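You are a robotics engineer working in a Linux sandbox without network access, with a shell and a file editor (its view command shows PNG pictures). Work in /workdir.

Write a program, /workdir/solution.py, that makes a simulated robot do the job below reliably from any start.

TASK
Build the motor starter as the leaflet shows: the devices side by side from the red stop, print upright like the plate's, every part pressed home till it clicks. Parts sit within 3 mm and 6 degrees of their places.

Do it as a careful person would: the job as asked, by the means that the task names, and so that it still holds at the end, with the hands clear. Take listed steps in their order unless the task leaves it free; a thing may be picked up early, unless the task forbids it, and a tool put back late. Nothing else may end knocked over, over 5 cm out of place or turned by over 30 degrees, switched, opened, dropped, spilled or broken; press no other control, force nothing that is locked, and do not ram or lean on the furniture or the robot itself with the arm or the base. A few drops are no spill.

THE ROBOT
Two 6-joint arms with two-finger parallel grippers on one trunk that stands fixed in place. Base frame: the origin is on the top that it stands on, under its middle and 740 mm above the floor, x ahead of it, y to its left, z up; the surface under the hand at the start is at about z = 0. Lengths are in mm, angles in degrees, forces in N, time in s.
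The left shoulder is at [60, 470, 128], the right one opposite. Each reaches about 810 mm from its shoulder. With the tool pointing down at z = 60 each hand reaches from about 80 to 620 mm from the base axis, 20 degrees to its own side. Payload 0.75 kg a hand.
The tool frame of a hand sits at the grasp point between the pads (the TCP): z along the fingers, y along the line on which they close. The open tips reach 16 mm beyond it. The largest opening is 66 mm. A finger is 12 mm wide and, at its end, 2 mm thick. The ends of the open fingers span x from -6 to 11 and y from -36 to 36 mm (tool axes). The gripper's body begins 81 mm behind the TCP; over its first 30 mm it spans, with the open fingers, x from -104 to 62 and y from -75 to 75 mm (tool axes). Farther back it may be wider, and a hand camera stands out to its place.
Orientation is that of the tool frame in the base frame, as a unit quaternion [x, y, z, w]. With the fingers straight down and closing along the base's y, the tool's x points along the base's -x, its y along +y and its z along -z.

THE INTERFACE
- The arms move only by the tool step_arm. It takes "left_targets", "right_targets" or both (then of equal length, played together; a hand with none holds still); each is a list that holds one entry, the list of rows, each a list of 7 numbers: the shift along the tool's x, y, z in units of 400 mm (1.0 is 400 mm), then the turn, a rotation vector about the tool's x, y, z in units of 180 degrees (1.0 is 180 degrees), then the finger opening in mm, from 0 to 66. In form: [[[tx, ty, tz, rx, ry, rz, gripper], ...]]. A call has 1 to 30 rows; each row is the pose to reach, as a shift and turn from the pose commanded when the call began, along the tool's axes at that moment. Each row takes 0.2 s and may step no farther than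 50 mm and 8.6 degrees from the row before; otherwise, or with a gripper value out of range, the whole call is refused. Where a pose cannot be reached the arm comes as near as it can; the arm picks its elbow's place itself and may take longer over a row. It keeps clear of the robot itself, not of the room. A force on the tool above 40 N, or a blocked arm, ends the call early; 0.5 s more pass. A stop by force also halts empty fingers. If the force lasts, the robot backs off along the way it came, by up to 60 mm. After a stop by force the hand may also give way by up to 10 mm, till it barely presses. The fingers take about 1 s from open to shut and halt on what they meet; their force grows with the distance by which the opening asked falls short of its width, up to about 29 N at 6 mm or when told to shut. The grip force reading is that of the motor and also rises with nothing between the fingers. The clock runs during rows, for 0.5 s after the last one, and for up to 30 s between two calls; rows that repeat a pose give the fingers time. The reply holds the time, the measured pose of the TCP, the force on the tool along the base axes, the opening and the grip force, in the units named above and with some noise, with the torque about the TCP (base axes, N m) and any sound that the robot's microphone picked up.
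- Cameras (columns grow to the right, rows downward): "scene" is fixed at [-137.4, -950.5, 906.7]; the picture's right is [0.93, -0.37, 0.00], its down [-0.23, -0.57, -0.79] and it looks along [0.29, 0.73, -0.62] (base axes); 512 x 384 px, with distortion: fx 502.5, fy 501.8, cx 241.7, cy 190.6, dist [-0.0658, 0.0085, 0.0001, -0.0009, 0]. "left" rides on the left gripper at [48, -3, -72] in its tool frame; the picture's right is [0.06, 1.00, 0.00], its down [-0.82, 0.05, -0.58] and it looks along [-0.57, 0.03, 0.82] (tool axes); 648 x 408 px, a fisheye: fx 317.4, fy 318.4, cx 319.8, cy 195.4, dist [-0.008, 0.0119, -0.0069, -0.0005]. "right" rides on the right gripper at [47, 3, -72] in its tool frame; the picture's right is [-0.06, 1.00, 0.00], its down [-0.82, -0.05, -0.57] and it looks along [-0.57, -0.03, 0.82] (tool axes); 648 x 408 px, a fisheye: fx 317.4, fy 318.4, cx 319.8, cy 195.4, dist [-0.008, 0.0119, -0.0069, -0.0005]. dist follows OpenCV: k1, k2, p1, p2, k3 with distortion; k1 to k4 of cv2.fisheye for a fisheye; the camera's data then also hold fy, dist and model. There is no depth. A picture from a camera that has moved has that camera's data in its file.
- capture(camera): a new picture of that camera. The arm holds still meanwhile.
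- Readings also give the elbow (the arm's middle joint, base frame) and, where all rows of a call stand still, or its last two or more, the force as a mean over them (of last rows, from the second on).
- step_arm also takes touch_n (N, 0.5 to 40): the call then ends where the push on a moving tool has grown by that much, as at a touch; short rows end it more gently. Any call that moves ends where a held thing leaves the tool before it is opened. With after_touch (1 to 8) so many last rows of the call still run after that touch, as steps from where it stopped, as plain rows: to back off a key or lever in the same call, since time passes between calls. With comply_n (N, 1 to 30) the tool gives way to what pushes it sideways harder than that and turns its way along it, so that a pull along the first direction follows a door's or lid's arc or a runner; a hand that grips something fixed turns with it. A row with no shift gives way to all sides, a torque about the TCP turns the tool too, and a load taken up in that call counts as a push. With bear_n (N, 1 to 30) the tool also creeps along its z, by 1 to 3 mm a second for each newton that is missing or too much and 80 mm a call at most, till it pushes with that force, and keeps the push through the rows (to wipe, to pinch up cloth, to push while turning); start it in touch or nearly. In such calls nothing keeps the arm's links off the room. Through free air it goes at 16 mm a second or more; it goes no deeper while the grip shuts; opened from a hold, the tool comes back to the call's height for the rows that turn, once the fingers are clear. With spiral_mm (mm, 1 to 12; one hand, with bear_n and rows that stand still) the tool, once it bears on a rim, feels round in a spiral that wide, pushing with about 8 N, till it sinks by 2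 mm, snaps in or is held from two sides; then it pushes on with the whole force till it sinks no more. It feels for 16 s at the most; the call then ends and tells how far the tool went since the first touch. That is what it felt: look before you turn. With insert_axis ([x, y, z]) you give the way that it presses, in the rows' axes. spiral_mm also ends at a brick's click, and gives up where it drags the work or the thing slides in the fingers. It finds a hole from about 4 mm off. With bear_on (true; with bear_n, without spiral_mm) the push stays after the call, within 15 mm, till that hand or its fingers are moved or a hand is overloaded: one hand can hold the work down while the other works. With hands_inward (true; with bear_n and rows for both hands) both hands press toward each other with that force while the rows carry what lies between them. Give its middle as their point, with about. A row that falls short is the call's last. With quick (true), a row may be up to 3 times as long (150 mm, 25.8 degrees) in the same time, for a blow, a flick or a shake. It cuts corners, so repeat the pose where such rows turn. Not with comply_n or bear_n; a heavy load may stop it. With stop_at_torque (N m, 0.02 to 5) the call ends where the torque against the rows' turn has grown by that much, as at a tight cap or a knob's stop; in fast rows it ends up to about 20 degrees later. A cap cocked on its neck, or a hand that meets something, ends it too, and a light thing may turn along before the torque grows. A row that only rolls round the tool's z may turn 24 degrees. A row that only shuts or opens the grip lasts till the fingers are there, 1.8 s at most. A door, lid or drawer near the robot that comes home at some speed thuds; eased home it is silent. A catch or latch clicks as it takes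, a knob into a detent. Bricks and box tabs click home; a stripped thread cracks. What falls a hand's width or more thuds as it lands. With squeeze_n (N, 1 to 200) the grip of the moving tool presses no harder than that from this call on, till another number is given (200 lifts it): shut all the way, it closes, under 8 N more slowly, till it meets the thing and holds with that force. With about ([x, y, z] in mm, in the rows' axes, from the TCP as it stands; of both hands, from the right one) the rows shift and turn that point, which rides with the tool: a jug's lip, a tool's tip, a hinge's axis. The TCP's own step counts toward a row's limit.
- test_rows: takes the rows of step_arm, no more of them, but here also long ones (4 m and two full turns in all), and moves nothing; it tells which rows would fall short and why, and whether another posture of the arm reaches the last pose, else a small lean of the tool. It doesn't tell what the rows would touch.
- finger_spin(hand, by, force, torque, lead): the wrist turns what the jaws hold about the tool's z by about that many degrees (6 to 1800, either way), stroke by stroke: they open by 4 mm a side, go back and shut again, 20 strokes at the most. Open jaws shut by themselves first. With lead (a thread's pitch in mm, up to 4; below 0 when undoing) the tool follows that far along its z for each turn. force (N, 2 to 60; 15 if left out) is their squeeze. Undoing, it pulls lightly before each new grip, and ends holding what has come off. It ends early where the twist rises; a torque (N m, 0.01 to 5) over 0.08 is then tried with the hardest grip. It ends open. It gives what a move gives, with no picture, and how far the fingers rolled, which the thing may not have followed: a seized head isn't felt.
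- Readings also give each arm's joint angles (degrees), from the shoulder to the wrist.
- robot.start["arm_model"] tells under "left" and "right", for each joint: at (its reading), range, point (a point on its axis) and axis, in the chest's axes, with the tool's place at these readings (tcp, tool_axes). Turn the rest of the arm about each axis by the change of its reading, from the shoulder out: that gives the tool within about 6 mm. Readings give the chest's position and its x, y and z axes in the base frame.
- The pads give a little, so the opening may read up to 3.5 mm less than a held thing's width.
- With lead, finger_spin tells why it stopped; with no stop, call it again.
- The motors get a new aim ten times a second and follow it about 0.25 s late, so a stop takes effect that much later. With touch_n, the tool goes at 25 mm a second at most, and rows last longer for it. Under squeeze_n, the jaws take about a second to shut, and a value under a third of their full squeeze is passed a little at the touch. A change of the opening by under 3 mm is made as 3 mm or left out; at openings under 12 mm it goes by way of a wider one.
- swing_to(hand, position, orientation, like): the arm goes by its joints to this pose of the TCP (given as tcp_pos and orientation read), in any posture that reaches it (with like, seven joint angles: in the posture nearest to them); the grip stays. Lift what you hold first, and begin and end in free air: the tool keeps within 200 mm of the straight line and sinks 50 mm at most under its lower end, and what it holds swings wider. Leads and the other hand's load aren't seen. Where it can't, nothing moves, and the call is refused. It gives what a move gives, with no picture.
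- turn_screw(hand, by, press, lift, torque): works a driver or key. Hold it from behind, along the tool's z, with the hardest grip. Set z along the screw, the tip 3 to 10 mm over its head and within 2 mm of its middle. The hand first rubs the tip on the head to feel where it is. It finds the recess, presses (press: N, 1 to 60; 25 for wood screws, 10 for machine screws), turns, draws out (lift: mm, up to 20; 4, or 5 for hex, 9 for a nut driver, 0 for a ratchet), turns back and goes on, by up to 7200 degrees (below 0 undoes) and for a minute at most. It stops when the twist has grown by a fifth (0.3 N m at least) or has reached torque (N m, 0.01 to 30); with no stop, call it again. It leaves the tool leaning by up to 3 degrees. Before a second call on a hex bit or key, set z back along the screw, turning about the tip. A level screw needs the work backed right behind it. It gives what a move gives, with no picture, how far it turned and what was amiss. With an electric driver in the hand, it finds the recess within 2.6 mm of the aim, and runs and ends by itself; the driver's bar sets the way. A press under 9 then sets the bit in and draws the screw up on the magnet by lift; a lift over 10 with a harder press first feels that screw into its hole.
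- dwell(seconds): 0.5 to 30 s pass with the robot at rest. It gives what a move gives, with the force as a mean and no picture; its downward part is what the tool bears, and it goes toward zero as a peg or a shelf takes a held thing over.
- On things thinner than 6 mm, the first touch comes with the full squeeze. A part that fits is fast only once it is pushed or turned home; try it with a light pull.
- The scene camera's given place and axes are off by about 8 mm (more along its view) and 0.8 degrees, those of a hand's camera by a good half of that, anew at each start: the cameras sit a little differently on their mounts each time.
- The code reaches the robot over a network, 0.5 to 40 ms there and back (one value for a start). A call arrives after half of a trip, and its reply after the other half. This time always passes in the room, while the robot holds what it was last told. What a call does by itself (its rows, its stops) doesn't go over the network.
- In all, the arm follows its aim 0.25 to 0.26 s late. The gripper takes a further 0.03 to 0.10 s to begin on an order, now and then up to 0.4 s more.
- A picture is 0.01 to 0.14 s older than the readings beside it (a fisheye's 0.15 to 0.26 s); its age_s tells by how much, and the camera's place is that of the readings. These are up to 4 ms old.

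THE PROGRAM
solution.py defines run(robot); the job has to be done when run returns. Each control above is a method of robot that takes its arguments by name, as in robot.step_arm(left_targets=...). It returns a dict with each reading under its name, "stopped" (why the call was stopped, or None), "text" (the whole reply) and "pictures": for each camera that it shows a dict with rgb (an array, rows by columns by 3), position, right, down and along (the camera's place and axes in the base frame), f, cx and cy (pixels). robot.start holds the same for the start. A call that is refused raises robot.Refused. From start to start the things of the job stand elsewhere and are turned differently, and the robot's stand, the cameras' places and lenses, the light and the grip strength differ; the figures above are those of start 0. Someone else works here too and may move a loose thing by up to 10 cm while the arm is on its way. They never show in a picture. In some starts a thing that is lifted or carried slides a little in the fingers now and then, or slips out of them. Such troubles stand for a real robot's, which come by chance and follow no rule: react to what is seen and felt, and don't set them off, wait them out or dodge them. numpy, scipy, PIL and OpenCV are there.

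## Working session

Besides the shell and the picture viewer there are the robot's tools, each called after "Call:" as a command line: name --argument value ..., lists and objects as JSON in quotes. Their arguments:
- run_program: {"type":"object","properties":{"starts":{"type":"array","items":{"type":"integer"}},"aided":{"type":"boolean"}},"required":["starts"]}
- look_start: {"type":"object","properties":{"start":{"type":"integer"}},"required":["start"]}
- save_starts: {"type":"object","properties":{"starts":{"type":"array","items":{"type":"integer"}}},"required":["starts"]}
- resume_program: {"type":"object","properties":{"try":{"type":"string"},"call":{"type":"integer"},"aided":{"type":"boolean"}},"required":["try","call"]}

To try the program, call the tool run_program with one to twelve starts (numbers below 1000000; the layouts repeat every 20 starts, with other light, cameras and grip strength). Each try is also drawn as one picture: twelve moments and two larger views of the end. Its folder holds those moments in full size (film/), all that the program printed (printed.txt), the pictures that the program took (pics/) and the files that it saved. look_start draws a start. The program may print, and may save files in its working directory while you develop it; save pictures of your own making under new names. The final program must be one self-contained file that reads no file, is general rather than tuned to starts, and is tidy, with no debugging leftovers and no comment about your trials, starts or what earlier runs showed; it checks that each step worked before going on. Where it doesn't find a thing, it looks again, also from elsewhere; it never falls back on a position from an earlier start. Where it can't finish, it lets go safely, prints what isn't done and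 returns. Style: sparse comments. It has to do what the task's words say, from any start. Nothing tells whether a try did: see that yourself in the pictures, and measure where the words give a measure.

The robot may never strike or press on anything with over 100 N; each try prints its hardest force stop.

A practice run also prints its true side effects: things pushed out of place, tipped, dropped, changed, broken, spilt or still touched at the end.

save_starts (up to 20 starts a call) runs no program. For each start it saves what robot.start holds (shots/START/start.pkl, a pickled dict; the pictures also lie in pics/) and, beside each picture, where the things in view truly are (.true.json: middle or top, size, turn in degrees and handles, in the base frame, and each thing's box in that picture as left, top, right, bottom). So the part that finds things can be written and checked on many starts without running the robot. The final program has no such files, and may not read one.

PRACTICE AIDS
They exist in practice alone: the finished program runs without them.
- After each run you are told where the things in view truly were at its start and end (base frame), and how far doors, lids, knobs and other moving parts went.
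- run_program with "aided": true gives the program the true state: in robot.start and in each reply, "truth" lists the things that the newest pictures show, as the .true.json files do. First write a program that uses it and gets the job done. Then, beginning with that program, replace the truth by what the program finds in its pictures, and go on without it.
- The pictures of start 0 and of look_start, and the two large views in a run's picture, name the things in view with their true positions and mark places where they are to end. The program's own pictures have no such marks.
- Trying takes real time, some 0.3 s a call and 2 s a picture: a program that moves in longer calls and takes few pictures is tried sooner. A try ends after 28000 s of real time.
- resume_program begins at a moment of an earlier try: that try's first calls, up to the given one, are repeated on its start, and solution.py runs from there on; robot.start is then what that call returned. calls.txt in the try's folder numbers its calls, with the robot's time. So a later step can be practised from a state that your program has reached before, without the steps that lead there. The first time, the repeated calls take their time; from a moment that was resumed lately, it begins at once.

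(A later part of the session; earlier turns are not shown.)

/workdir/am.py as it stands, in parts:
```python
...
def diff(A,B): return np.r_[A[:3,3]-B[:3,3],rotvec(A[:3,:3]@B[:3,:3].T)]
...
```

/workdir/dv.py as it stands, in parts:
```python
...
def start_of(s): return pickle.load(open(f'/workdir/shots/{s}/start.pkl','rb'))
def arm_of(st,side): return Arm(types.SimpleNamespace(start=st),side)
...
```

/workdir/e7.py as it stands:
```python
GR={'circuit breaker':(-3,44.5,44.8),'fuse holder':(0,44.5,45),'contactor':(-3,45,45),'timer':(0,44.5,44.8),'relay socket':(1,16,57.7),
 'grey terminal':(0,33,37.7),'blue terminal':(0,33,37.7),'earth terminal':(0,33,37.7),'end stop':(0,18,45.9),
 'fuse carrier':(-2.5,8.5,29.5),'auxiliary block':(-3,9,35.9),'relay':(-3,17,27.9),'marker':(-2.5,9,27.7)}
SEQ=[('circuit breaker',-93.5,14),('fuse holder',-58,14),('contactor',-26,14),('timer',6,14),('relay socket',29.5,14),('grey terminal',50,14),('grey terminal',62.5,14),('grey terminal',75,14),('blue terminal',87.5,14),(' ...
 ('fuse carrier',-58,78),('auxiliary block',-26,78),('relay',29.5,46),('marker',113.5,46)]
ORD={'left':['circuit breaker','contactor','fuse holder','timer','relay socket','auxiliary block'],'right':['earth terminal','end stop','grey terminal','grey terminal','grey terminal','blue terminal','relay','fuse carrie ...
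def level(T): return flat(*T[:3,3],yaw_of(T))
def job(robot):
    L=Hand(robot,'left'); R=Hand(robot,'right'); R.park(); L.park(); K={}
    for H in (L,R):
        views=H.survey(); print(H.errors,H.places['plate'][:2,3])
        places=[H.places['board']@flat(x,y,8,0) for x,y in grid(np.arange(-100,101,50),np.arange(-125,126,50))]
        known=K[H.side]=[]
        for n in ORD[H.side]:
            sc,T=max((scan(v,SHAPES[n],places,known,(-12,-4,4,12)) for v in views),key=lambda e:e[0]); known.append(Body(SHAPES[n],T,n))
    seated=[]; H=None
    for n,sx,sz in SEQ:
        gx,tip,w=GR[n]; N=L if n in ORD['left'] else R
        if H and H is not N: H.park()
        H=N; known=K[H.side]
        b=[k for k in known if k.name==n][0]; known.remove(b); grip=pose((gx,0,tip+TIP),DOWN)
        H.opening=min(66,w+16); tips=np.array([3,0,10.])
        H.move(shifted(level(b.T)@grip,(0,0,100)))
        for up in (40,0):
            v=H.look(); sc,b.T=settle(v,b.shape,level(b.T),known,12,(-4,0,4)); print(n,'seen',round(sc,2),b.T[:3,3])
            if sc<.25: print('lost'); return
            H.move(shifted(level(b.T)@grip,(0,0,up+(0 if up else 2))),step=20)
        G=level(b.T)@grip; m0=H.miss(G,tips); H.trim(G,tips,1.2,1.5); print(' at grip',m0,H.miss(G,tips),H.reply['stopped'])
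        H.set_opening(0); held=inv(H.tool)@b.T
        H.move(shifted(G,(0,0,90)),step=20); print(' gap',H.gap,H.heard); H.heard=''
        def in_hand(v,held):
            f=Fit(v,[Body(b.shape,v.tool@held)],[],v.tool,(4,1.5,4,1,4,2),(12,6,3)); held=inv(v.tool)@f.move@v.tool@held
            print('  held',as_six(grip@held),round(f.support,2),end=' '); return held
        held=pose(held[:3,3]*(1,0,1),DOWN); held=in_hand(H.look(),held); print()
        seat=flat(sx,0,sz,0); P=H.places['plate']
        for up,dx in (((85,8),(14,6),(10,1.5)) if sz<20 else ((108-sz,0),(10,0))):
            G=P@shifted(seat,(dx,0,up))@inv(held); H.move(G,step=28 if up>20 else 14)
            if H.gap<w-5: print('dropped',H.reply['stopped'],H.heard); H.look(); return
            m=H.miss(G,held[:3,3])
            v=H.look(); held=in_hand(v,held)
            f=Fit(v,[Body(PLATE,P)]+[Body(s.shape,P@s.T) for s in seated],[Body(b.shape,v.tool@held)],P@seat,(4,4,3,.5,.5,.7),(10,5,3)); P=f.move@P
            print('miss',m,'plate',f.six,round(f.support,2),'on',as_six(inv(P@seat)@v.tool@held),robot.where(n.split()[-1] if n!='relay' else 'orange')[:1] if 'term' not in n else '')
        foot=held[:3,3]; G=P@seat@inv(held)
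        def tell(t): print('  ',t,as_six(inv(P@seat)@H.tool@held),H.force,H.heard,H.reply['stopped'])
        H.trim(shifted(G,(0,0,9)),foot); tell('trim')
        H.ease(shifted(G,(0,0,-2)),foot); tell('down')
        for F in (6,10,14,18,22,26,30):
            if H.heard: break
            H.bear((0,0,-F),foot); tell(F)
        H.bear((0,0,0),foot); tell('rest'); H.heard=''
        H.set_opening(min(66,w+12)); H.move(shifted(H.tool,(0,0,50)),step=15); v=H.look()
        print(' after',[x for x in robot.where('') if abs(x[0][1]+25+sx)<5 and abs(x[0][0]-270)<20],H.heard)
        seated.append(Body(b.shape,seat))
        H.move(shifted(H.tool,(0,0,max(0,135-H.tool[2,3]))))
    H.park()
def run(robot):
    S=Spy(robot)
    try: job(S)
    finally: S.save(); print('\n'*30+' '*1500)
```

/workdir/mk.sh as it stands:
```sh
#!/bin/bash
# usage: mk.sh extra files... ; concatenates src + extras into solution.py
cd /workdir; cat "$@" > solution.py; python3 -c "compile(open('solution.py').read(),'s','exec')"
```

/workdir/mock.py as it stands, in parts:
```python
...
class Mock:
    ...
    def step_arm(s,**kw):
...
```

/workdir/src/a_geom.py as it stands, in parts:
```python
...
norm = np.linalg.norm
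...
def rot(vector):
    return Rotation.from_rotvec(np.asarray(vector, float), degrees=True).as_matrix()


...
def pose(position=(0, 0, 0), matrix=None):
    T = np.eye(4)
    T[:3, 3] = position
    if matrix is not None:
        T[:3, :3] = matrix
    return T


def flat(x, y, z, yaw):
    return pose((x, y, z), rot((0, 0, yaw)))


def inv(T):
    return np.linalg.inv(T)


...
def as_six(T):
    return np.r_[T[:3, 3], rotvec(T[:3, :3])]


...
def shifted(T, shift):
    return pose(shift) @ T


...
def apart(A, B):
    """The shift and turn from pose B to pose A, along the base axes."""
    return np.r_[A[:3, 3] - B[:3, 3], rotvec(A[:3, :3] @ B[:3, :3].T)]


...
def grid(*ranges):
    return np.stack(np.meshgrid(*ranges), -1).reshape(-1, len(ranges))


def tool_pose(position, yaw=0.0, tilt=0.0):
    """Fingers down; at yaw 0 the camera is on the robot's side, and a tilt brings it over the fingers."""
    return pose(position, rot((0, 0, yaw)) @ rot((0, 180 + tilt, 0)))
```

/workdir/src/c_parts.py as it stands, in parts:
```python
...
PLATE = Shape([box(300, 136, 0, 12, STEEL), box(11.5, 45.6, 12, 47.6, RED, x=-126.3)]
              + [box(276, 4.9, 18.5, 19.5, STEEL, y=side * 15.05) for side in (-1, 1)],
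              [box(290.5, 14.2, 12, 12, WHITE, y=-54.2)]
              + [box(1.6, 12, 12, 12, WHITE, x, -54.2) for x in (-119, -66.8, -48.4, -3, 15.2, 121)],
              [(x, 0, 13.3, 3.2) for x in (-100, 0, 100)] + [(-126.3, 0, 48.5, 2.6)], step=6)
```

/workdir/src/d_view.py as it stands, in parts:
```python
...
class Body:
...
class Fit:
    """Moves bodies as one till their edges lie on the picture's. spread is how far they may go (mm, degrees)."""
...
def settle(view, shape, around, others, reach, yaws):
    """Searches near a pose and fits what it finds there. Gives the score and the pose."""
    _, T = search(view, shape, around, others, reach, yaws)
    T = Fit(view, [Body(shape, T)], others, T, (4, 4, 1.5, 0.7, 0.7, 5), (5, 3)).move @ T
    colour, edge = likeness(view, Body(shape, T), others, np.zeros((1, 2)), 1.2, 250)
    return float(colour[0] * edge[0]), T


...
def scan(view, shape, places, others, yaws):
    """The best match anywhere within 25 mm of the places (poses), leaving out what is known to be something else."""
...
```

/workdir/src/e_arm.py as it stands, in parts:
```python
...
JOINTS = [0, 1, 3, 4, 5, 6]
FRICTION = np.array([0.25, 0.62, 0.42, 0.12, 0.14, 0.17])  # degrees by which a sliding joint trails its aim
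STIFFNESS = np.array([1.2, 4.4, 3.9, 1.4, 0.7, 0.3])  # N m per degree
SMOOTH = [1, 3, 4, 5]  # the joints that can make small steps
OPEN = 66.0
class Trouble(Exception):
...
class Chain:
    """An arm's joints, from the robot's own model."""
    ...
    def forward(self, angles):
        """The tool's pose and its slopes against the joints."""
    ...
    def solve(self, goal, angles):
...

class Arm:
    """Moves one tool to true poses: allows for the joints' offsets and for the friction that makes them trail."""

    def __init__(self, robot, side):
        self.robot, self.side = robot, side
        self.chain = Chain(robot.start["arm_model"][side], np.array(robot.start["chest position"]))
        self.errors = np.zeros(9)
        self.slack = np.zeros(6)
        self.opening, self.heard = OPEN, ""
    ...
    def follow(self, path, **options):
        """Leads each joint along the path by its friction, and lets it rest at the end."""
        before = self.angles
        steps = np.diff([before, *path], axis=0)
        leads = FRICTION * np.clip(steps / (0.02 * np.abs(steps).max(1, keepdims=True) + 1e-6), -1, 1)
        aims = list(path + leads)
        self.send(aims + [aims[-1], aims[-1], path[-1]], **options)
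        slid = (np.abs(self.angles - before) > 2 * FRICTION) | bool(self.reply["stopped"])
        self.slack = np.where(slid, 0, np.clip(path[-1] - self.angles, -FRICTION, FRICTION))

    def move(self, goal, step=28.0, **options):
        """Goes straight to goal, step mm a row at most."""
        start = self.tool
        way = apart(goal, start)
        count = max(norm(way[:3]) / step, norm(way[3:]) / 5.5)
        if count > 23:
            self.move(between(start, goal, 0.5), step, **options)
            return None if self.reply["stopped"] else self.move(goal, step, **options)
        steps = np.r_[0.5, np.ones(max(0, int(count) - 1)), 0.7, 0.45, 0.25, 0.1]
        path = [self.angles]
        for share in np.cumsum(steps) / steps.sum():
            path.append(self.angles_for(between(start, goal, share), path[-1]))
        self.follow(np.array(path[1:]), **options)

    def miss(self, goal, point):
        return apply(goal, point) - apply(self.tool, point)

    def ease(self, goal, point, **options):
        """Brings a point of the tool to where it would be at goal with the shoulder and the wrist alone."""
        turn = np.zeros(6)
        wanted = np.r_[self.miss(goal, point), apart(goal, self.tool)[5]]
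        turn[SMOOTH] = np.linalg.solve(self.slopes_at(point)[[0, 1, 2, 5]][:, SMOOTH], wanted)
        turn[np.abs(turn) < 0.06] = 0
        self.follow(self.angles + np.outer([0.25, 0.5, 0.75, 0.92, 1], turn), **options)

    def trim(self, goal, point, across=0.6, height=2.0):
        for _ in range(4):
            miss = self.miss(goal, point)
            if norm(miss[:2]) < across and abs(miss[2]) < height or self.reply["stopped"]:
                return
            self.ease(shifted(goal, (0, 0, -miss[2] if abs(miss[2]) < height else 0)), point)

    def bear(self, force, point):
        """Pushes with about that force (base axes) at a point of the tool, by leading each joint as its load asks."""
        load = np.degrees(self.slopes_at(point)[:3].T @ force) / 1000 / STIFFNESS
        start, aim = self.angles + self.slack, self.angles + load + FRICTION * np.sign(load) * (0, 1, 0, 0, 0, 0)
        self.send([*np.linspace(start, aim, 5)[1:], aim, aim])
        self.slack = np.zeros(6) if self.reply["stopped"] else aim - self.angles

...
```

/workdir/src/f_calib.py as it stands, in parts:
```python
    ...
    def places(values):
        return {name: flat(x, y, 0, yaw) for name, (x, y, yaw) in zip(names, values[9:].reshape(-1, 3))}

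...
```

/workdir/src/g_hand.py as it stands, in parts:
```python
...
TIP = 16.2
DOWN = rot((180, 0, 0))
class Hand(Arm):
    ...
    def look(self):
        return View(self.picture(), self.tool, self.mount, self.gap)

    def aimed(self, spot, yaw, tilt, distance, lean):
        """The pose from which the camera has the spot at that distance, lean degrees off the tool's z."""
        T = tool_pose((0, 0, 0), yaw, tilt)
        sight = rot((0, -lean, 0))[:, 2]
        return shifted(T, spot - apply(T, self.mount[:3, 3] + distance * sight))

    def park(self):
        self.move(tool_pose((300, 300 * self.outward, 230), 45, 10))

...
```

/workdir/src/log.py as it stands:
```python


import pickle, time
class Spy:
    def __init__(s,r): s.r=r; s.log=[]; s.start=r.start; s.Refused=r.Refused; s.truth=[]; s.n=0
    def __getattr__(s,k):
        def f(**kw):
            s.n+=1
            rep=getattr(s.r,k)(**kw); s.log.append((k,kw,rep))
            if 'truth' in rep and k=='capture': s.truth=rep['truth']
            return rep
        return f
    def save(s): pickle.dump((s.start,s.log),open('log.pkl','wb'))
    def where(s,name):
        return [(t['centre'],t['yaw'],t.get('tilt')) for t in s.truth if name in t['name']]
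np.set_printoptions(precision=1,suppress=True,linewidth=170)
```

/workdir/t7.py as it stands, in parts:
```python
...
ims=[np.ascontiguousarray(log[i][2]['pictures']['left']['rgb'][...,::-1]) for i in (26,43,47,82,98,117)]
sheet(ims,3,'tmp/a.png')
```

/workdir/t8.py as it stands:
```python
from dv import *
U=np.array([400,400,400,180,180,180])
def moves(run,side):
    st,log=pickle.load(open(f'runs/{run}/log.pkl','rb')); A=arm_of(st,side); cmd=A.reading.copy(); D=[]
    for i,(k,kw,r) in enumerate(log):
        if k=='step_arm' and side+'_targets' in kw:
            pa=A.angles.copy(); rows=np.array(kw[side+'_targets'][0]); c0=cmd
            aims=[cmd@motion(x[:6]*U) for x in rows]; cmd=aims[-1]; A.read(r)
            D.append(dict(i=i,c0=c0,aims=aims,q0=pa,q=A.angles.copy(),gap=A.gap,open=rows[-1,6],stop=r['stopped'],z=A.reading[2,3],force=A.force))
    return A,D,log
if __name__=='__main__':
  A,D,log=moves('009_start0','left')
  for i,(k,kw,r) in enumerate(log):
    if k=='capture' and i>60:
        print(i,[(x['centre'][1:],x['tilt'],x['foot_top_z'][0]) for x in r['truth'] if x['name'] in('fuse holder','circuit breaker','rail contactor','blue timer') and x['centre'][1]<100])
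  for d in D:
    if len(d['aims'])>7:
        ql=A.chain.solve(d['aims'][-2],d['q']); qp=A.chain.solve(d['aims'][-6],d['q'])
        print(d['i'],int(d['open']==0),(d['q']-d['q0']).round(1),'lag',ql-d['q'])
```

```bash
cd /workdir && cat > t9.py <<'E'
from t8 import *
for run in ('008_start0','009_start0'):
    A,D,log=moves(run,'left')
    # joint paths of commands (E=0), with slopes to E
    for d in D:
        q=d['q0']; P=[]
        for a in [d['c0']]+d['aims']:
            q=A.chain.solve(a,q); P.append(q)
        d['P']=np.array(P); T,J=A.chain.forward(d['q']); Ji=inv(J); p=T[:3,3]-(300,150,150)
        M=np.eye(6); M[:3,3:]=np.radians(-np.array([[0,-p[2],p[1]],[p[2],0,-p[0]],[-p[1],p[0],0]])); d['JE']=Ji@M; d['J']=J
    use=[d for d in D if len(d['aims'])>5 and (d['z']>75 or d['open']>0)]
    def res(x,show=False):
        E,F,c,m=x[:6],x[6:12],x[12:18],x[18:]; R=[];W=[]
        for d in use:
            g=-d['J'][2]*0.0573/STIFFNESS*(m[0]+m[1]*(d['open']==0))
            P=d['P']+d['JE']@E+c+g; q=d['q0'].copy()
            for p in P: q=np.clip(q,p-F,p+F)
            R.append(d['q']-q)
        return np.array(R) if show else np.r_[np.ravel(R),x[:6]/[30,30,30,5,5,5],c/3,m/30]
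    r=least_squares(res,np.r_[np.zeros(6),FRICTION,np.zeros(8)],loss='soft_l1',f_scale=.15); x=r.x
    print(run,'E',x[:6],'F',x[6:12],'c',x[12:18],'m',x[18:]); R=res(x,1); print(R.std(0))
    if run[2]=='9':
      for d,e in zip(use,R):
        if np.abs(e).max()>.3: print(d['i'],(d['q']-d['q0']).round(1),e,(d['J']@e)[:3].round(1))
E
python3 t9.py | cut -c1-170
```

```text
008_start0 E [ 1.06 -1.92  7.58 -1.05 -0.84  0.12] F [0.34 0.6  0.4  0.09 0.09 0.24] c [-0.03  0.4  -0.03 -0.13  0.17 -0.16] m [5.27 3.02]
[0.11 0.28 0.25 0.09 0.21 0.16]
009_start0 E [ 1.25 -1.59  5.43 -0.87 -0.78  0.14] F [0.33 0.74 0.54 0.13 0.16 0.25] c [-0.05  0.43 -0.21  0.03  0.44 -0.23] m [ 5.01 -1.86]
[0.07 0.64 0.3  0.11 0.23 0.11]
1 [-20.8 -13.6  24.5  10.   -9.7  24.2] [-0.09 -0.5   0.05  0.08 -0.12  0.15] [-0.4  0.4  2.3]
2 [ -0.6   8.4  -8.2   1.7  19.  -43.1] [ 0.03  0.26 -0.1  -0.05  0.47  0.3 ] [-0.5  0.5 -0.3]
6 [-7.3 -2.   0.1 16.6 -4.5 63.9] [-0.12 -0.37  0.03 -0.02  0.18  0.16] [-0.8  1.2  1.8]
7 [  3.8  -9.9   8.3   0.8 -18.8  71.6] [-0.12 -0.63 -0.03  0.16 -0.25 -0.23] [0.  0.2 3.7]
9 [ 33.4  51.3 -54.  -13.4  13.7  40.6] [ 0.07  0.44 -0.67 -0.15  0.58  0.18] [ 0.1 -0.4 -0.5]
13 [-43.1 -32.3  37.2  10.6  -2.5   1.3] [ 0.03 -0.44 -0.01 -0.05  0.08 -0.07] [-0.9  0.5  2.2]
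26 [  2.5 -15.2  23.9 -10.8 -11.7  49.6] [ 0.15 -0.83  0.03 -0.22 -0.2  -0.1 ] [0.1 0.2 2.9]
34 [ -0.1  -8.1 -12.   -0.4  20.2   0.1] [-0.11 -0.36  0.19 -0.22 -0.   -0.18] [-0.3  1.5  0.4]
36 [ 31.7  48.9 -56.2  -0.5   9.5  29. ] [-0.08  0.38  0.59  0.03  0.21  0.01] [-0.9  2.8 -5.9]
38 [  0.3   1.6  10.2   0.1 -13.7   0.3] [-0.08  0.81  0.33  0.11 -0.04  0.14] [-0.7  1.9 -8.1]
40 [-0.  -0.8  2.2  0.  -1.  -0.7] [ 0.05  0.59  0.53 -0.01 -0.12 -0.04] [-1.6  2.3 -7.2]
43 [ 0. -0. -0.  0.  0.  0.] [ 0.   -0.01 -0.02  0.3   0.01 -0.12] [-0.9 -0.5  0.2]
44 [ 0.2  1.  -0.  -0.3 -0.5  0.1] [ 0.2   0.33 -0.02  0.03  0.06 -0.  ] [-1.7 -0.4 -2.5]
47 [ 0.   0.1 -0.2 -0.   0.2  0. ] [ 0.01 -0.55 -0.19 -0.02  0.18  0.  ] [ 0.4 -0.7  5.3]
48 [-0.  0.  0. -0.  0. -0.] [-0.02 -1.07 -0.25 -0.    0.2  -0.01] [ 0.9 -1.3  9.6]
49 [-0.  0.  0.  0. -0.  0.] [-0.   -1.5  -0.53  0.    0.06  0.  ] [ 1.8 -3.5 14.3]
50 [-0.1  0.1  0.1 -0.   0.2 -0. ] [-0.11 -1.85 -0.7  -0.02  0.31 -0.03] [ 2.8 -3.4 17.8]
58 [ -0.4   5.    8.7  -0.  -12.9  -1.1] [-0.2   0.16  0.23 -0.   -0.22 -0.35] [ 0.2  1.1 -1.8]
63 [ -0.   -8.4 -10.7  -0.3  18.4   0.1] [-0.05 -0.43  0.01 -0.17  0.12  0.01] [0.1 1.1 1.9]
65 [ 18.9  46.9 -60.9  -0.2  15.8  23.8] [-0.03  0.41 -0.05 -0.01  0.42  0.04] [-0.2  1.1 -3.2]
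67 [  0.1   1.2  11.3   0.1 -13.6  -0.5] [ 0.06  0.75 -0.06 -0.15 -0.01  0.07] [-0.1  0.2 -6.2]
69 [-0.1 -1.1  3.   0.3 -1.4 -0.3] [-0.04  0.08  0.47 -0.04 -0.45  0.25] [ 0.1  0.9 -3.1]
75 [ 0.   0.3  0.  -0.1 -0.4  0.3] [ 0.04 -0.57  0.02 -0.14  0.09  0.27] [ 0.1 -0.   4.8]
76 [ 0.   0.1 -0.1 -0.   0.1  0.1] [ 0.01 -0.56 -0.1  -0.07  0.1   0.08] [ 0.4 -0.5  5.2]
77 [-0.   0.2  0.1  0.  -0.2 -0. ] [-0.05 -0.86  0.06  0.01 -0.16 -0.01] [ 0.8 -0.8  7. ]
83 [-0.  -0.4 -1.9 -0.   2.3 -0. ] [-0.03  0.05  0.22 -0.01 -0.36 -0.01] [ 0.4 -0.2 -1.6]
84 [ -9.7 -37.   43.2   0.5  -8.5  -8.6] [-0.1  -0.43 -0.06  0.07 -0.1  -0.09] [ 0.4 -0.   2.6]
91 [-0.  -7.2 -9.8 -0.1 17.1 -0. ] [-0.05 -0.09  0.5  -0.11 -0.12 -0.02] [-0.7  2.1 -2. ]
93 [ 11.9  45.1 -65.9  -1.   21.8  10.1] [ 0.14  1.17 -0.48 -0.23  0.05  0.2 ] [ 0.3 -1.9 -8.2]
95 [ -0.2  -1.1  15.7   1.1 -13.7  -0.5] [ 0.12  1.04  0.49  0.07  0.41 -0.05] [ -3.    3.4 -11.6]
97 [-0.3 -0.4  0.8  0.  -0.9 -0.4] [ 0.09  0.96  0.36 -0.03  0.08 -0.13] [ -1.7   2.  -10.4]
99 [-0.  -0.  -0.  -0.2  0.5  0.3] [-0.02  0.31 -0.    0.19 -0.02 -0.03] [-0.5 -0.1 -2.7]
102 [ 0.   0.6 -0.  -0.1 -0.4  0. ] [ 0.01  0.38 -0.02 -0.08 -0.09  0.03] [ 0.3 -0.  -3.3]
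105 [ 0.   0.   0.   0.  -0.1  0. ] [ 0.   -0.67 -0.03  0.   -0.07  0.  ] [ 0.4 -0.9  6.1]
111 [-0.  -1.4 -8.  -0.   9.1 -0. ] [-0.02  0.46 -0.74 -0.    0.47 -0.01] [ 0.6 -0.8 -0.3]
114 [-48.5 -40.7  51.8   2.  -13.9 -50.6] [ 0.1  -0.44 -0.17 -0.08  0.14 -0.02] [-0.2 -0.3  3.3]
118 [ 0.2  3.6  3.2 -0.4 -7.2  0.1] [ 0.05  0.39 -0.26  0.04  0.07 -0.04] [ 0.8 -0.7 -1.1]
123 [ 49.4  54.8 -84.4   0.1  30.5  51.8] [ 0.09  0.55  0.1   0.15 -0.27 -0.04] [-0.9 -1.4 -5.9]
125 [ -0.   -5.5  23.4   0.8 -17.9  -0. ] [-0.01  0.66  0.4   0.19 -0.3   0.16] [-0.9  0.7 -8.4]
127 [ 0.  -1.1  1.8 -0.7 -0.6  0. ] [ 0.02  0.33  0.97  0.07 -0.55  0.03] [-1.2  1.7 -8.1]
130 [ 0.   0.  -0.5  0.  -0.4  0. ] [ 0.01  0.02 -0.15  0.   -0.31  0.02] [ 0.5 -1.6  0.6]
134 [ 0.   0.5 -0.1  0.  -0.2 -0. ] [ 0.04  0.48 -0.08  0.03 -0.17 -0.01] [-0.3 -0.6 -4.2]
136 [ 0.1  0.2 -0.4 -0.2  0.3  0. ] [ 0.08 -0.71 -0.43 -0.16  0.34  0.02] [ 0.2 -1.1  9. ]
137 [ 0.   0.2 -0.3 -0.1  0.2 -0. ] [ 0.04 -1.3  -0.31 -0.08  0.41 -0.01] [ 0.3 -0.9 14.1]
138 [ 0.   0.1 -0.2 -0.   0.1  0. ] [ 0.01 -1.89 -0.35 -0.04  0.24  0.  ] [ 0.9 -2.  19.8]
139 [ 0.   0.3 -0.6 -0.   0.5  0. ] [ 0.01 -2.18 -0.97 -0.01  0.54  0.  ] [ 1.4 -3.4 25.8]
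140 [ 0.   0.1 -0.2 -0.1  0.2  0. ] [ 0.04 -2.9  -1.18 -0.06  0.54  0.01] [ 1.9 -4.8 33.7]
143 [ -0.    0.3 -11.8   0.   10.9   0.1] [-0.05 -0.04  0.03  0.    0.34  0.08] [-0.1  1.3  0.3]
145 [ 0.  -0.  -0.   0.2 -0.6  0. ] [ 0.   -0.03 -0.    0.21 -0.46  0.01] [-0.1 -1.8  0.3]
148 [  0.    4.6   6.9  -1.2 -11.3   0.7] [ 0.01  0.33  0.05  0.04 -0.22 -0.2 ] [ 0.1 -0.2 -2.3]
```

```bash
cd /workdir && cat > t10.py <<'E'
from t8 import *
rows=[]
for run in ('008_start0','009_start0'):
    A,D,log=moves(run,'left'); 
    st=start_of(0); R0=arm_of(st,'left').reading
    for d in D:
        r=log[d['i']][2]; T,J=A.chain.forward(d['q']); qc=A.chain.solve(d['aims'][-1],d['q'])
        W=np.r_[d['force'],r['left_ft_torque']]; tau=(J[:3].T@W[:3])*.0573+J[3:].T@W[3:]
        Ji=inv(J); p=T[:3,3]-R0[:3,3]; M=np.eye(6); M[:3,3:]=np.radians(-np.array([[0,-p[2],p[1]],[p[2],0,-p[0]],[-p[1],p[0],0]]))
        el=np.array(r['left_elbow']); lev=norm(el[:2]-(60,470))*np.sign(el[0]-60)/1000
        rows.append((qc-d['q'],Ji@M,tau,J[2]*.0573,lev,d['open']==0,d['force'][2]))
lag,JE,tau,jz,lev,hold,fz=(np.array(v) for v in zip(*rows))
def res(x,show=0):
    E,C,c,m,l=x[:6],x[6:12],x[12:18],x[18:24],x[24]
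    r=lag+JE@E+tau*C+c-jz*m; r[:,1]+=l*lev
    return r if show else np.r_[r.ravel(),x[:6]/30,c/3,m/30]
r=least_squares(res,np.zeros(25),loss='soft_l1',f_scale=.1); x=r.x
print('E',x[:6],'K',1/x[6:12],'c',x[12:18],'m',x[18:24],x[24]); R=res(x,1); print(len(R),R.std(0),np.median(abs(R),0)*1.48, (lag+JE@x[:6]).std(0))
print(as_six(tool_pose(R0[:3,3])@inv(R0))[3:])
import matplotlib; matplotlib.use('Agg'); import matplotlib.pyplot as plt
f,ax=plt.subplots(2,3,figsize=(13,7))
for j,a in enumerate(ax.flat): a.scatter(R[:,j]-tau[:,j]*x[6+j],tau[:,j],c=fz,s=8); a.grid()
f.savefig('tmp/a.png',dpi=80)
E
python3 t10.py
```

```text
E [-0.2   0.34  4.56 -0.9  -0.81  0.03] K [5.28 3.96 5.51 3.5  6.66 0.94] c [-0.    0.37  0.43  0.01  0.51 -0.04] m [-0.    0.08 -0.93  2.54  2.76  0.01] 3.217212322853543
189 [0.11 0.31 0.29 0.11 0.3  0.15] [0.1  0.28 0.25 0.1  0.22 0.15] [0.12 0.89 0.45 0.12 0.34 0.16]
[-0.92 -0.8   0.11]Traceback (most recent call last):
  File "/workdir/t10.py", line 20, in <module>
    import matplotlib; matplotlib.use('Agg'); import matplotlib.pyplot as plt
    ^^^^^^^^^^^^^^^^^
ModuleNotFoundError: No module named 'matplotlib'
```

```bash
cd /workdir && cat > t9.py <<'E'
from t8 import *
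use=[]
for run in ('008_start0','009_start0'):
    A,D,log=moves(run,'left'); R0=arm_of(start_of(0),'left').reading; E0=tool_pose(R0[:3,3])@inv(R0); part=-1; prev=66
    for d in D:
        if d['open']==0 and prev>0: part+=1
        prev=d['open']; d['part']=part if d['open']==0 else -1
        q=d['q0']; P=[]
        for a in [d['c0']]+d['aims']:
            q=A.chain.solve(E0@a,q); P.append(q)
        d['P']=np.array(P); T,J=A.chain.forward(d['q']); d['JE']=inv(J)[:,:3]; d['J']=J; d['run']=run
        el=np.array(log[d['i']][2]['left_elbow']); d['lev']=norm(el[:2]-(60,470))*np.sign(el[0]-60)/1000
        if len(d['aims'])>6 and (d['z']>86 or d['open']>0) and np.abs(d['q']-d['q0']).max()>2: use.append(d)
def res(x,show=False):
    E,F,c,m,l,pay,Fl=x[:3],x[3:9],x[9:15],x[15:21],x[21],np.r_[x[22:27],0],x[27:33]; R=[]
    for d in use:
        jz=-d['J'][2]*0.0573
        g=jz/STIFFNESS*(m+pay[d['part']]); g[1]+=l*d['lev']
        P=d['P']+d['JE']@E+c+g; q=d['q0'].copy(); f=F+Fl*(np.abs(jz)-(0,.35,.28,0,0,0))
        for p in P: q=np.clip(q,p-f,p+f)
        R.append(d['q']-q)
    return np.array(R) if show else np.r_[np.ravel(R),E/100,c/.3,m/100,pay/100,Fl/10,l/30]
r=least_squares(res,np.r_[np.zeros(3),FRICTION,np.zeros(24)],loss='soft_l1',f_scale=.15); x=r.x
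print('E',x[:3],'F',x[3:9],'c',x[9:15],'m',x[15:21],x[21],'pay',x[22:27],'Fl',x[27:33]); R=res(x,1); print(len(R),R.std(0))
C=np.array([(d['J']@e)[:3] for d,e in zip(use,R)]); print(C.std(0))
for d,e,c in zip(use,R,C):
    if np.abs(e).max()>.35: print(d['run'][:3],d['i'],d['part'],(d['q']-d['q0']).round(1),e,c.round(1))
E
python3 t9.py | cut -c1-250
```

```text
E [0.07 0.66 5.17] F [0.34 0.59 0.44 0.12 0.1  0.24] c [ 0.06  0.01  0.01 -0.04  0.35 -0.06] m [0.   7.76 2.36 2.8  0.73 0.07] 2.0337080397142153 pay [2.7  0.08 3.3  0.33 0.33] Fl [ 0.    1.2  -0.22  0.34 -0.46  0.  ]
66 [0.1  0.15 0.24 0.1  0.18 0.16]
[0.74 0.86 0.95]
008 9 -1 [ 33.6  50.9 -53.4 -13.1  13.4  39.7] [ 0.14 -0.04 -0.28  0.12  0.4   0.02] [-1.7 -0.3  1.9]
008 13 -1 [-43.1 -32.2  37.1  10.6  -2.2   1.4] [-0.02 -0.28  0.45 -0.06 -0.26 -0.21] [-0.9  0.8 -1. ]
008 14 -1 [  2.  -14.9  23.3 -10.6 -11.4  49.4] [-0.2  -0.22 -0.02 -0.18  0.11 -0.38] [0.3 1.4 0.9]
008 16 -1 [  0.9   4.5   8.9   0.2 -12.    1.2] [ 0.23 -0.13  0.46 -0.   -0.11  0.51] [-2.3  0.4 -1.7]
008 51 -1 [  0.1   5.1   7.5   0.1 -11.    0.1] [-0.03 -0.14  0.62 -0.   -0.23 -0.01] [-1.8  2.  -2.3]
009 9 -1 [ 33.4  51.3 -54.  -13.4  13.7  40.6] [ 0.03  0.18 -0.56 -0.05  0.53  0.1 ] [-0.  -0.1  1.3]
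009 36 0 [ 31.7  48.9 -56.2  -0.5   9.5  29. ] [-0.11 -0.28  0.37  0.11  0.22 -0.06] [-0.7  2.3  0.5]
009 65 1 [ 18.9  46.9 -60.9  -0.2  15.8  23.8] [-0.07 -0.04 -0.07 -0.01  0.39 -0.04] [0.  1.3 0.8]
009 83 -1 [-0.  -0.4 -1.9 -0.   2.3 -0. ] [-0.03 -0.16  0.25 -0.01 -0.38 -0.01] [ 0.4 -0.2  0.1]
009 93 2 [ 11.9  45.1 -65.9  -1.   21.8  10.1] [ 0.1   0.3  -0.78 -0.16  0.08  0.12] [ 0.5 -2.2  1.3]
009 111 -1 [-0.  -1.4 -8.  -0.   9.1 -0. ] [-0.02  0.16 -0.74 -0.    0.45 -0.01] [ 0.7 -0.9  2.4]
009 143 -1 [ -0.    0.3 -11.8   0.   10.9   0.1] [-0.05 -0.37  0.16  0.    0.27  0.08] [-0.1  1.5  2.8]
```

```bash
cd /workdir && python3 - <<'E'
s=open('src/e_arm.py').read()
head=s[:s.index('class Arm:')]
head=head.replace('[0.25, 0.62, 0.42, 0.12, 0.14, 0.17]','[0.33, 0.6, 0.44, 0.12, 0.11, 0.23]')
s=head+'''class Sag:
    """How far the joints rest from their aims, learnt on the way. The state holds each joint's own share, the
    weights that the arm and its load hang on them, and the error in the pose that is believed to be commanded."""

    def __init__(self, chain):
        self.chain = chain
        self.state = np.r_[np.zeros(6), 0, 0, 5, 0.01, 0, np.zeros(6)]
        self.doubt = np.diag(np.r_[np.full(6, 0.25), 2, 1, 2, 0.01, 0, 3, 3, 3, 0.7, 0.7, 0.7] ** 2)

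    def terms(self, angles):
        T, slopes = self.chain.forward(angles)
        points = np.array([[0, 0, 0], [100, 0, 0], [0, 0, -186], [0, 0, 30]]) @ T[:3, :3].T
        levers = np.degrees(slopes[2] + np.radians(np.cross(slopes[3:].T, points[:, None])[..., 2])) / -1000 / STIFFNESS
        return np.c_[np.eye(6), levers[:3].T, np.eye(6)[1] * angles[1], levers[3], inv(slopes)]

    def at(self, angles):
        return self.terms(angles) @ self.state

    def carry(self, weight):
        self.state[10], self.doubt[10], self.doubt[:, 10] = weight, 0, 0
        self.doubt[10, 10] = (0.3 * weight) ** 2

    def lose_track(self):
        self.doubt[11:, 11:] += np.diag([6, 6, 6, 1.5, 1.5, 1.5]) ** 2

    def learn(self, angles, surprise, joints):
        """Gives the shift and turn by which the commanded pose has to be corrected."""
        self.doubt[:6, :6] += 0.05 ** 2 * np.eye(6)
        terms = self.terms(angles)[joints]
        gain = self.doubt @ terms.T @ inv(terms @ self.doubt @ terms.T + np.diag(SCATTER[joints] ** 2))
        self.state += gain @ surprise[joints]
        self.doubt -= gain @ terms @ self.doubt
        correction, self.state[11:] = self.state[11:].copy(), 0
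        return correction


class Arm:
    """Moves one tool to true poses: allows for the joints' offsets, their sag and their friction."""

    def __init__(self, robot, side):
        self.robot, self.side = robot, side
        self.chain = Chain(robot.start["arm_model"][side], np.array(robot.start["chest position"]))
        self.errors, self.sag = np.zeros(9), Sag(self.chain)
        self.opening, self.heard = OPEN, ""
        self.read(robot.start)
        self.aim = self.angles - self.sag.at(self.angles)
        self.command = self.chain.forward(self.aim)[0]

    def read(self, reply):
        self.stopped = reply.get("stopped")
        self.heard += str(reply.get("heard", ""))
        self.gap = reply[self.side + "_finger_gap"]
        self.force = np.array(reply.get(self.side + "_mean force", reply[self.side + "_force"]))
        self.reading = pose(reply[self.side + "_tcp_pos"],
                            Rotation.from_quat(reply[self.side + "_orientation"]).as_matrix())
        rounded = np.array(reply[self.side + "_joint angles"])[JOINTS]
        T, slopes = self.chain.forward(rounded)
        self.angles = rounded + np.linalg.solve(slopes.T @ slopes + 3 * np.eye(6), slopes.T @ apart(self.reading, T))

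    def tool_at(self, angles, errors):
        return shifted(self.chain.forward(angles + errors[:6])[0], errors[6:])

    @property
    def tool(self):
        return self.tool_at(self.angles, self.errors)

    def angles_for(self, goal, near=None):
        near = self.angles if near is None else near
        angles = self.chain.solve(shifted(goal, -self.errors[6:]), near + self.errors[:6])
        if angles is None:
            raise Trouble("out of reach")
        return angles - self.errors[:6]

    def slopes_at(self, point):
        """How a point given in the tool's axes shifts, and how the tool turns, with each joint."""
        T, slopes = self.chain.forward(self.angles + self.errors[:6])
        slopes[:3] += np.radians(np.cross(slopes[3:].T, T[:3, :3] @ point)).T
        return slopes

    def rows(self, aims):
        steps = [as_six(inv(self.command) @ self.chain.forward(aim)[0]) for aim in aims]
        return {self.side + "_targets": [[[*map(float, step / UNITS), self.opening] for step in steps]]}

    def send(self, aims, **options):
        self.read(self.robot.step_arm(**self.rows(aims), **options))
        self.aim = self.angles if self.stopped else aims[-1]
        self.command = self.chain.forward(self.aim)[0]
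        if self.stopped:
            self.sag.lose_track()

    def follow(self, path, free=True, **options):
        """Leads each joint along the path by its friction and lets it rest at the end. A free way teaches the sag."""
        before = self.angles
        steps = np.diff([before, *path], axis=0)
        leads = FRICTION * np.where(np.abs(steps) > 0.01 * np.abs(steps).max(1, keepdims=True), np.sign(steps), 0)
        aims = path - np.array([self.sag.at(angles) for angles in path])
        self.send([*(aims + leads), aims[-1] + leads[-1], aims[-1] + leads[-1], aims[-1]], **options)
        if free and not self.stopped:
            way = np.sign(leads[-1])
            slid = (way * (path[-1] - before) > 0.1) | (way * (path[-1] - path[len(path) // 3]) > 0.5)
            correction = self.sag.learn(self.angles, self.angles - path[-1], np.flatnonzero(slid))
            self.command = pose(self.command[:3, 3] + correction[:3], rot(correction[3:]) @ self.command[:3, :3])

'''+s[s.index('    def move(self'):]
s=s.replace('self.reply["stopped"]','self.stopped')
a=s.index('        start, aim = self.angles + self.slack')
s=s[:a]+'''        aim = self.angles - self.sag.at(self.angles) + load + FRICTION * np.sign(load) * (0, 1, 0, 0, 0, 0)
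        self.send([*np.linspace(self.aim, aim, 5)[1:], aim, aim])

    def set_opening(self, opening):
        self.opening = float(opening)
        self.read(self.robot.step_arm(**{self.side + "_targets": [[[0.0] * 6 + [self.opening]] * 3]}))
'''
s=s.replace('''SMOOTH =''','''SCATTER = np.array([0.1, 0.16, 0.25, 0.1, 0.16, 0.15])
UNITS = np.array([400, 400, 400, 180, 180, 180])
SMOOTH =''')
open('src/e_arm.py','w').write(s)
E
cat > t9.py <<'E'
from t8 import *
def load(run,side):
    A,D,log=moves(run,side); st=pickle.load(open(f'runs/{run}/log.pkl','rb'))[0]; R0=arm_of(st,side).reading; E0=tool_pose(R0[:3,3])@inv(R0); part=-1; prev=66; use=[]
    for d in D:
        if d['stop']: break
        if d['open']==0 and prev>0: part+=1
        prev=d['open']; d['part']=part if d['open']==0 else -1
        if len(d['aims'])>6 and (d['z']>86 or d['open']>0) and np.abs(d['q']-d['q0']).max()>2:
            q=d['q0']; P=[]
            for a in [d['c0']]+d['aims']:
                q=A.chain.solve(E0@a,q); P.append(q)
                if q is None: break
            if q is None: continue
            d['P']=np.array(P); d['J']=A.chain.forward(d['q'])[1]; d['X']=A.sag.terms(d['q']); use.append(d)
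    return use
def fit(use,tag):
    def res(x,show=False):
        F,pay=x[14:20],np.r_[x[20:32],0]; R=[]
        for d in use:
            P=d['P']+d['X']@np.r_[x[:10],pay[d['part']],x[11:14],0,0,0]; q=d['q0'].copy()
            for p in P: q=np.clip(q,p-F,p+F)
            R.append(d['q']-q)
        return np.array(R) if show else np.r_[np.ravel(R),x[:6]/1,x[6:14]/100,pay/30]
    x=least_squares(res,np.r_[np.zeros(14),FRICTION,np.zeros(12)],loss='soft_l1',f_scale=.15).x; R=res(x,1)
    C=np.array([(d['J']@e)[:3] for d,e in zip(use,R)])
    print(tag,len(R),'c',x[:6],'m',x[6:9],x[9].round(3),'E',x[11:14],'F',x[14:20]); print('    pay',x[20:30].round(1),'res',R.std(0),C.std(0))
if __name__=='__main__':
    for run in sys.argv[1:]:
        for side in('left','right'):
            u=load(run,side)
            if len(u)>20: fit(u,run+side[0])
E
python3 t9.py 008_start0 009_start0
```

```text
008_start0l 27 c [ 0.15  0.28 -0.1  -0.05  0.4   0.02] m [-3.23  1.25  4.77] 0.02 E [0.65 0.59 3.98] F [0.35 0.71 0.41 0.09 0.09 0.24]
    pay [ 1.8 -0.1  2.3  0.   0.   0.   0.   0.   0.   0. ] res [0.11 0.17 0.22 0.08 0.16 0.17] [0.97 0.96 1.36]
009_start0l 39 c [ 0.03  0.45 -0.09 -0.02  0.41 -0.11] m [-0.44  0.65  2.89] 0.015 E [0.04 0.58 4.79] F [0.32 0.58 0.48 0.13 0.09 0.22]
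    pay [ 1.9 -1.4  3.2 -1.2  0.2  0.   0.   0.   0.   0. ] res [0.08 0.19 0.24 0.1  0.18 0.14] [0.53 0.86 1.5 ]
```

```bash
cd /workdir && python3 - <<'E'
s=open('src/e_arm.py').read()
s=s.replace("np.r_[np.zeros(6), 0, 0, 5, 0.01, 0, np.zeros(6)]","np.r_[0, 0.35, -0.1, 0, 0.4, 0, -1, 0.8, 3.3, 0.016, 0, np.zeros(6)]")
s=s.replace('''    def slopes_at(''','''    def eased(self, goal):
        """The goal, leant toward the shoulder as far as it takes to keep the elbow bent."""
        out = np.r_[(goal[:3, 3] - self.chain.points[0])[:2], 0]
        for lean in range(0, 21, 2):
            T = pose(goal[:3, 3], rot(lean * np.cross(out / norm(out), (0, 0, 1))) @ goal[:3, :3])
            angles = self.chain.solve(T, self.angles + self.errors[:6])
            if angles is not None and angles[2] > 42:
                break
        return T

    def slopes_at(''')
open('src/e_arm.py','w').write(s)
s=open('e7.py').read()
a=s.index('    seated=[]; H=None'); b=s.index('def run(robot)')
s=s[:a]+'''    seated=[]; H=None
    for n,sx,sz in SEQ:
        gx,tip,w=GR[n]; N=L if n in ORD['left'] else R
        if H and H is not N: H.park()
        H=N; known=K[H.side]
        b=[k for k in known if k.name==n][0]; known.remove(b); grip=pose((gx,0,tip+TIP),DOWN)
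        H.opening=min(66,w+16); tips=np.array([3,0,10.])
        for attempt in range(3):
            H.move(shifted(level(b.T)@grip,(0,0,100)))
            for up in (40,2):
                v=H.look(); sc,T=settle(v,b.shape,level(b.T),known,12,(-4,0,4)); print(n,'seen',round(sc,2),T[:3,3],robot.n)
                if sc<.3: break
                b.T=T; H.move(shifted(level(b.T)@grip,(0,0,up)),step=20)
            else: break
            print('MOVED?',[(t['name'],t['centre'],t['yaw'],t['tilt']) for t in robot.truth])
            H.opening=66; H.move(H.aimed(b.T[:3,3],45,15,300,24)); v=H.look()
            sc,T=scan(v,b.shape,[shifted(level(b.T),(x,y,0)) for x,y in grid(*[np.arange(-100,101,50)]*2)],known,np.arange(-40,41,8))
            print('rescan',round(sc,2),T[:3,3] if sc else None,robot.where(n.split()[-1]))
            if sc<.3: return
            b.T=T; H.opening=min(66,w+16)
        G=level(b.T)@grip; m0=H.miss(G,tips); H.trim(G,tips,1.2,1.5); print(' at grip',m0,H.miss(G,tips),H.stopped)
        if norm(H.miss(G,tips))>5: print('UNREACHED'); H.move(shifted(H.tool,(0,0,90))); known.append(b); continue
        H.set_opening(0); held=inv(H.tool)@b.T; H.sag.carry({'circuit breaker':2.2,'contactor':3,'timer':.8,'fuse holder':.6}.get(n,.2))
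        H.move(shifted(G,(0,0,90)),step=20); print(' gap',H.gap,H.heard); H.heard=''
        def in_hand(v,held):
            f=Fit(v,[Body(b.shape,v.tool@held)],[],v.tool,(4,1.5,4,1,4,2),(12,6,3)); held=inv(v.tool)@f.move@v.tool@held
            print('  held',as_six(grip@held),round(f.support,2),end=' '); return held
        def dropped():
            if H.gap<w-5 or H.stopped:
                print('DROPPED',H.stopped,H.gap,H.heard,H.tool[:3,3],robot.n); H.opening=66; H.move(shifted(H.tool,(0,0,40))); H.look(); return True
        if dropped(): return
        held=pose(held[:3,3]*(1,0,1),DOWN); held=in_hand(H.look(),held); print()
        seat=flat(sx,0,sz,0); P=H.places['plate']
        for up,dx in (((85 if H is L else 45,8),(14,5),(10,.5)) if sz<20 else ((108-sz,0),(11,0))):
            G=P@shifted(seat,(dx,0,up))@inv(held); G=H.eased(G) if up>20 else G; H.move(G,step=28 if up>20 else 14)
            if dropped(): return
            m=H.miss(G,held[:3,3])
            v=H.look(); held=in_hand(v,held)
            f=Fit(v,[Body(PLATE,P)]+[Body(s.shape,P@s.T) for s in seated],[Body(b.shape,v.tool@held)],P@seat,(4,4,3,.5,.5,.7),(10,5,3)); P=f.move@P
            print('miss',m,'plate',f.six,round(f.support,2),'on',as_six(inv(P@seat)@v.tool@held),[x for x in robot.where('') if abs(x[0][1]+25+sx)<12 and abs(x[0][0]-270)<20 and x[0][2]>sz+20][-1:])
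        foot=held[:3,3]; G=P@seat@inv(held)
        def tell(t): print('  ',t,as_six(inv(P@seat)@H.tool@held),H.force,H.heard,H.stopped)
        H.trim(shifted(G,(0,0,10)),foot); tell('trim')
        H.ease(shifted(G,(0,0,-1)),foot,free=False); tell('down')
        for F in (6,12,18,24,30):
            if H.heard: break
            H.bear((0,0,-F),foot); tell(F)
        H.bear((0,0,0),foot); ok=H.heard; H.heard=''; H.sag.carry(0)
        H.set_opening(min(66,w+12)); H.move(shifted(H.tool,(0,0,50)),step=15); v=H.look()
        print('AFTER',n,ok,F,-25-sx,[x for x in robot.where('') if abs(x[0][1]+25+sx)<6 and abs(x[0][0]-270)<20],H.heard)
        seated.append(Body(b.shape,seat))
        H.move(H.eased(shifted(H.tool,(0,0,max(0,135-H.tool[2,3])))))
    H.park()
'''+s[b:]
s=s.replace("print('\\n'*30+' '*1500)","print('\\n'*40)")
open('e7.py','w').write(s)
E
./mk.sh src/[a-g]_*.py src/log.py e7.py
```

```text
(no output)
```

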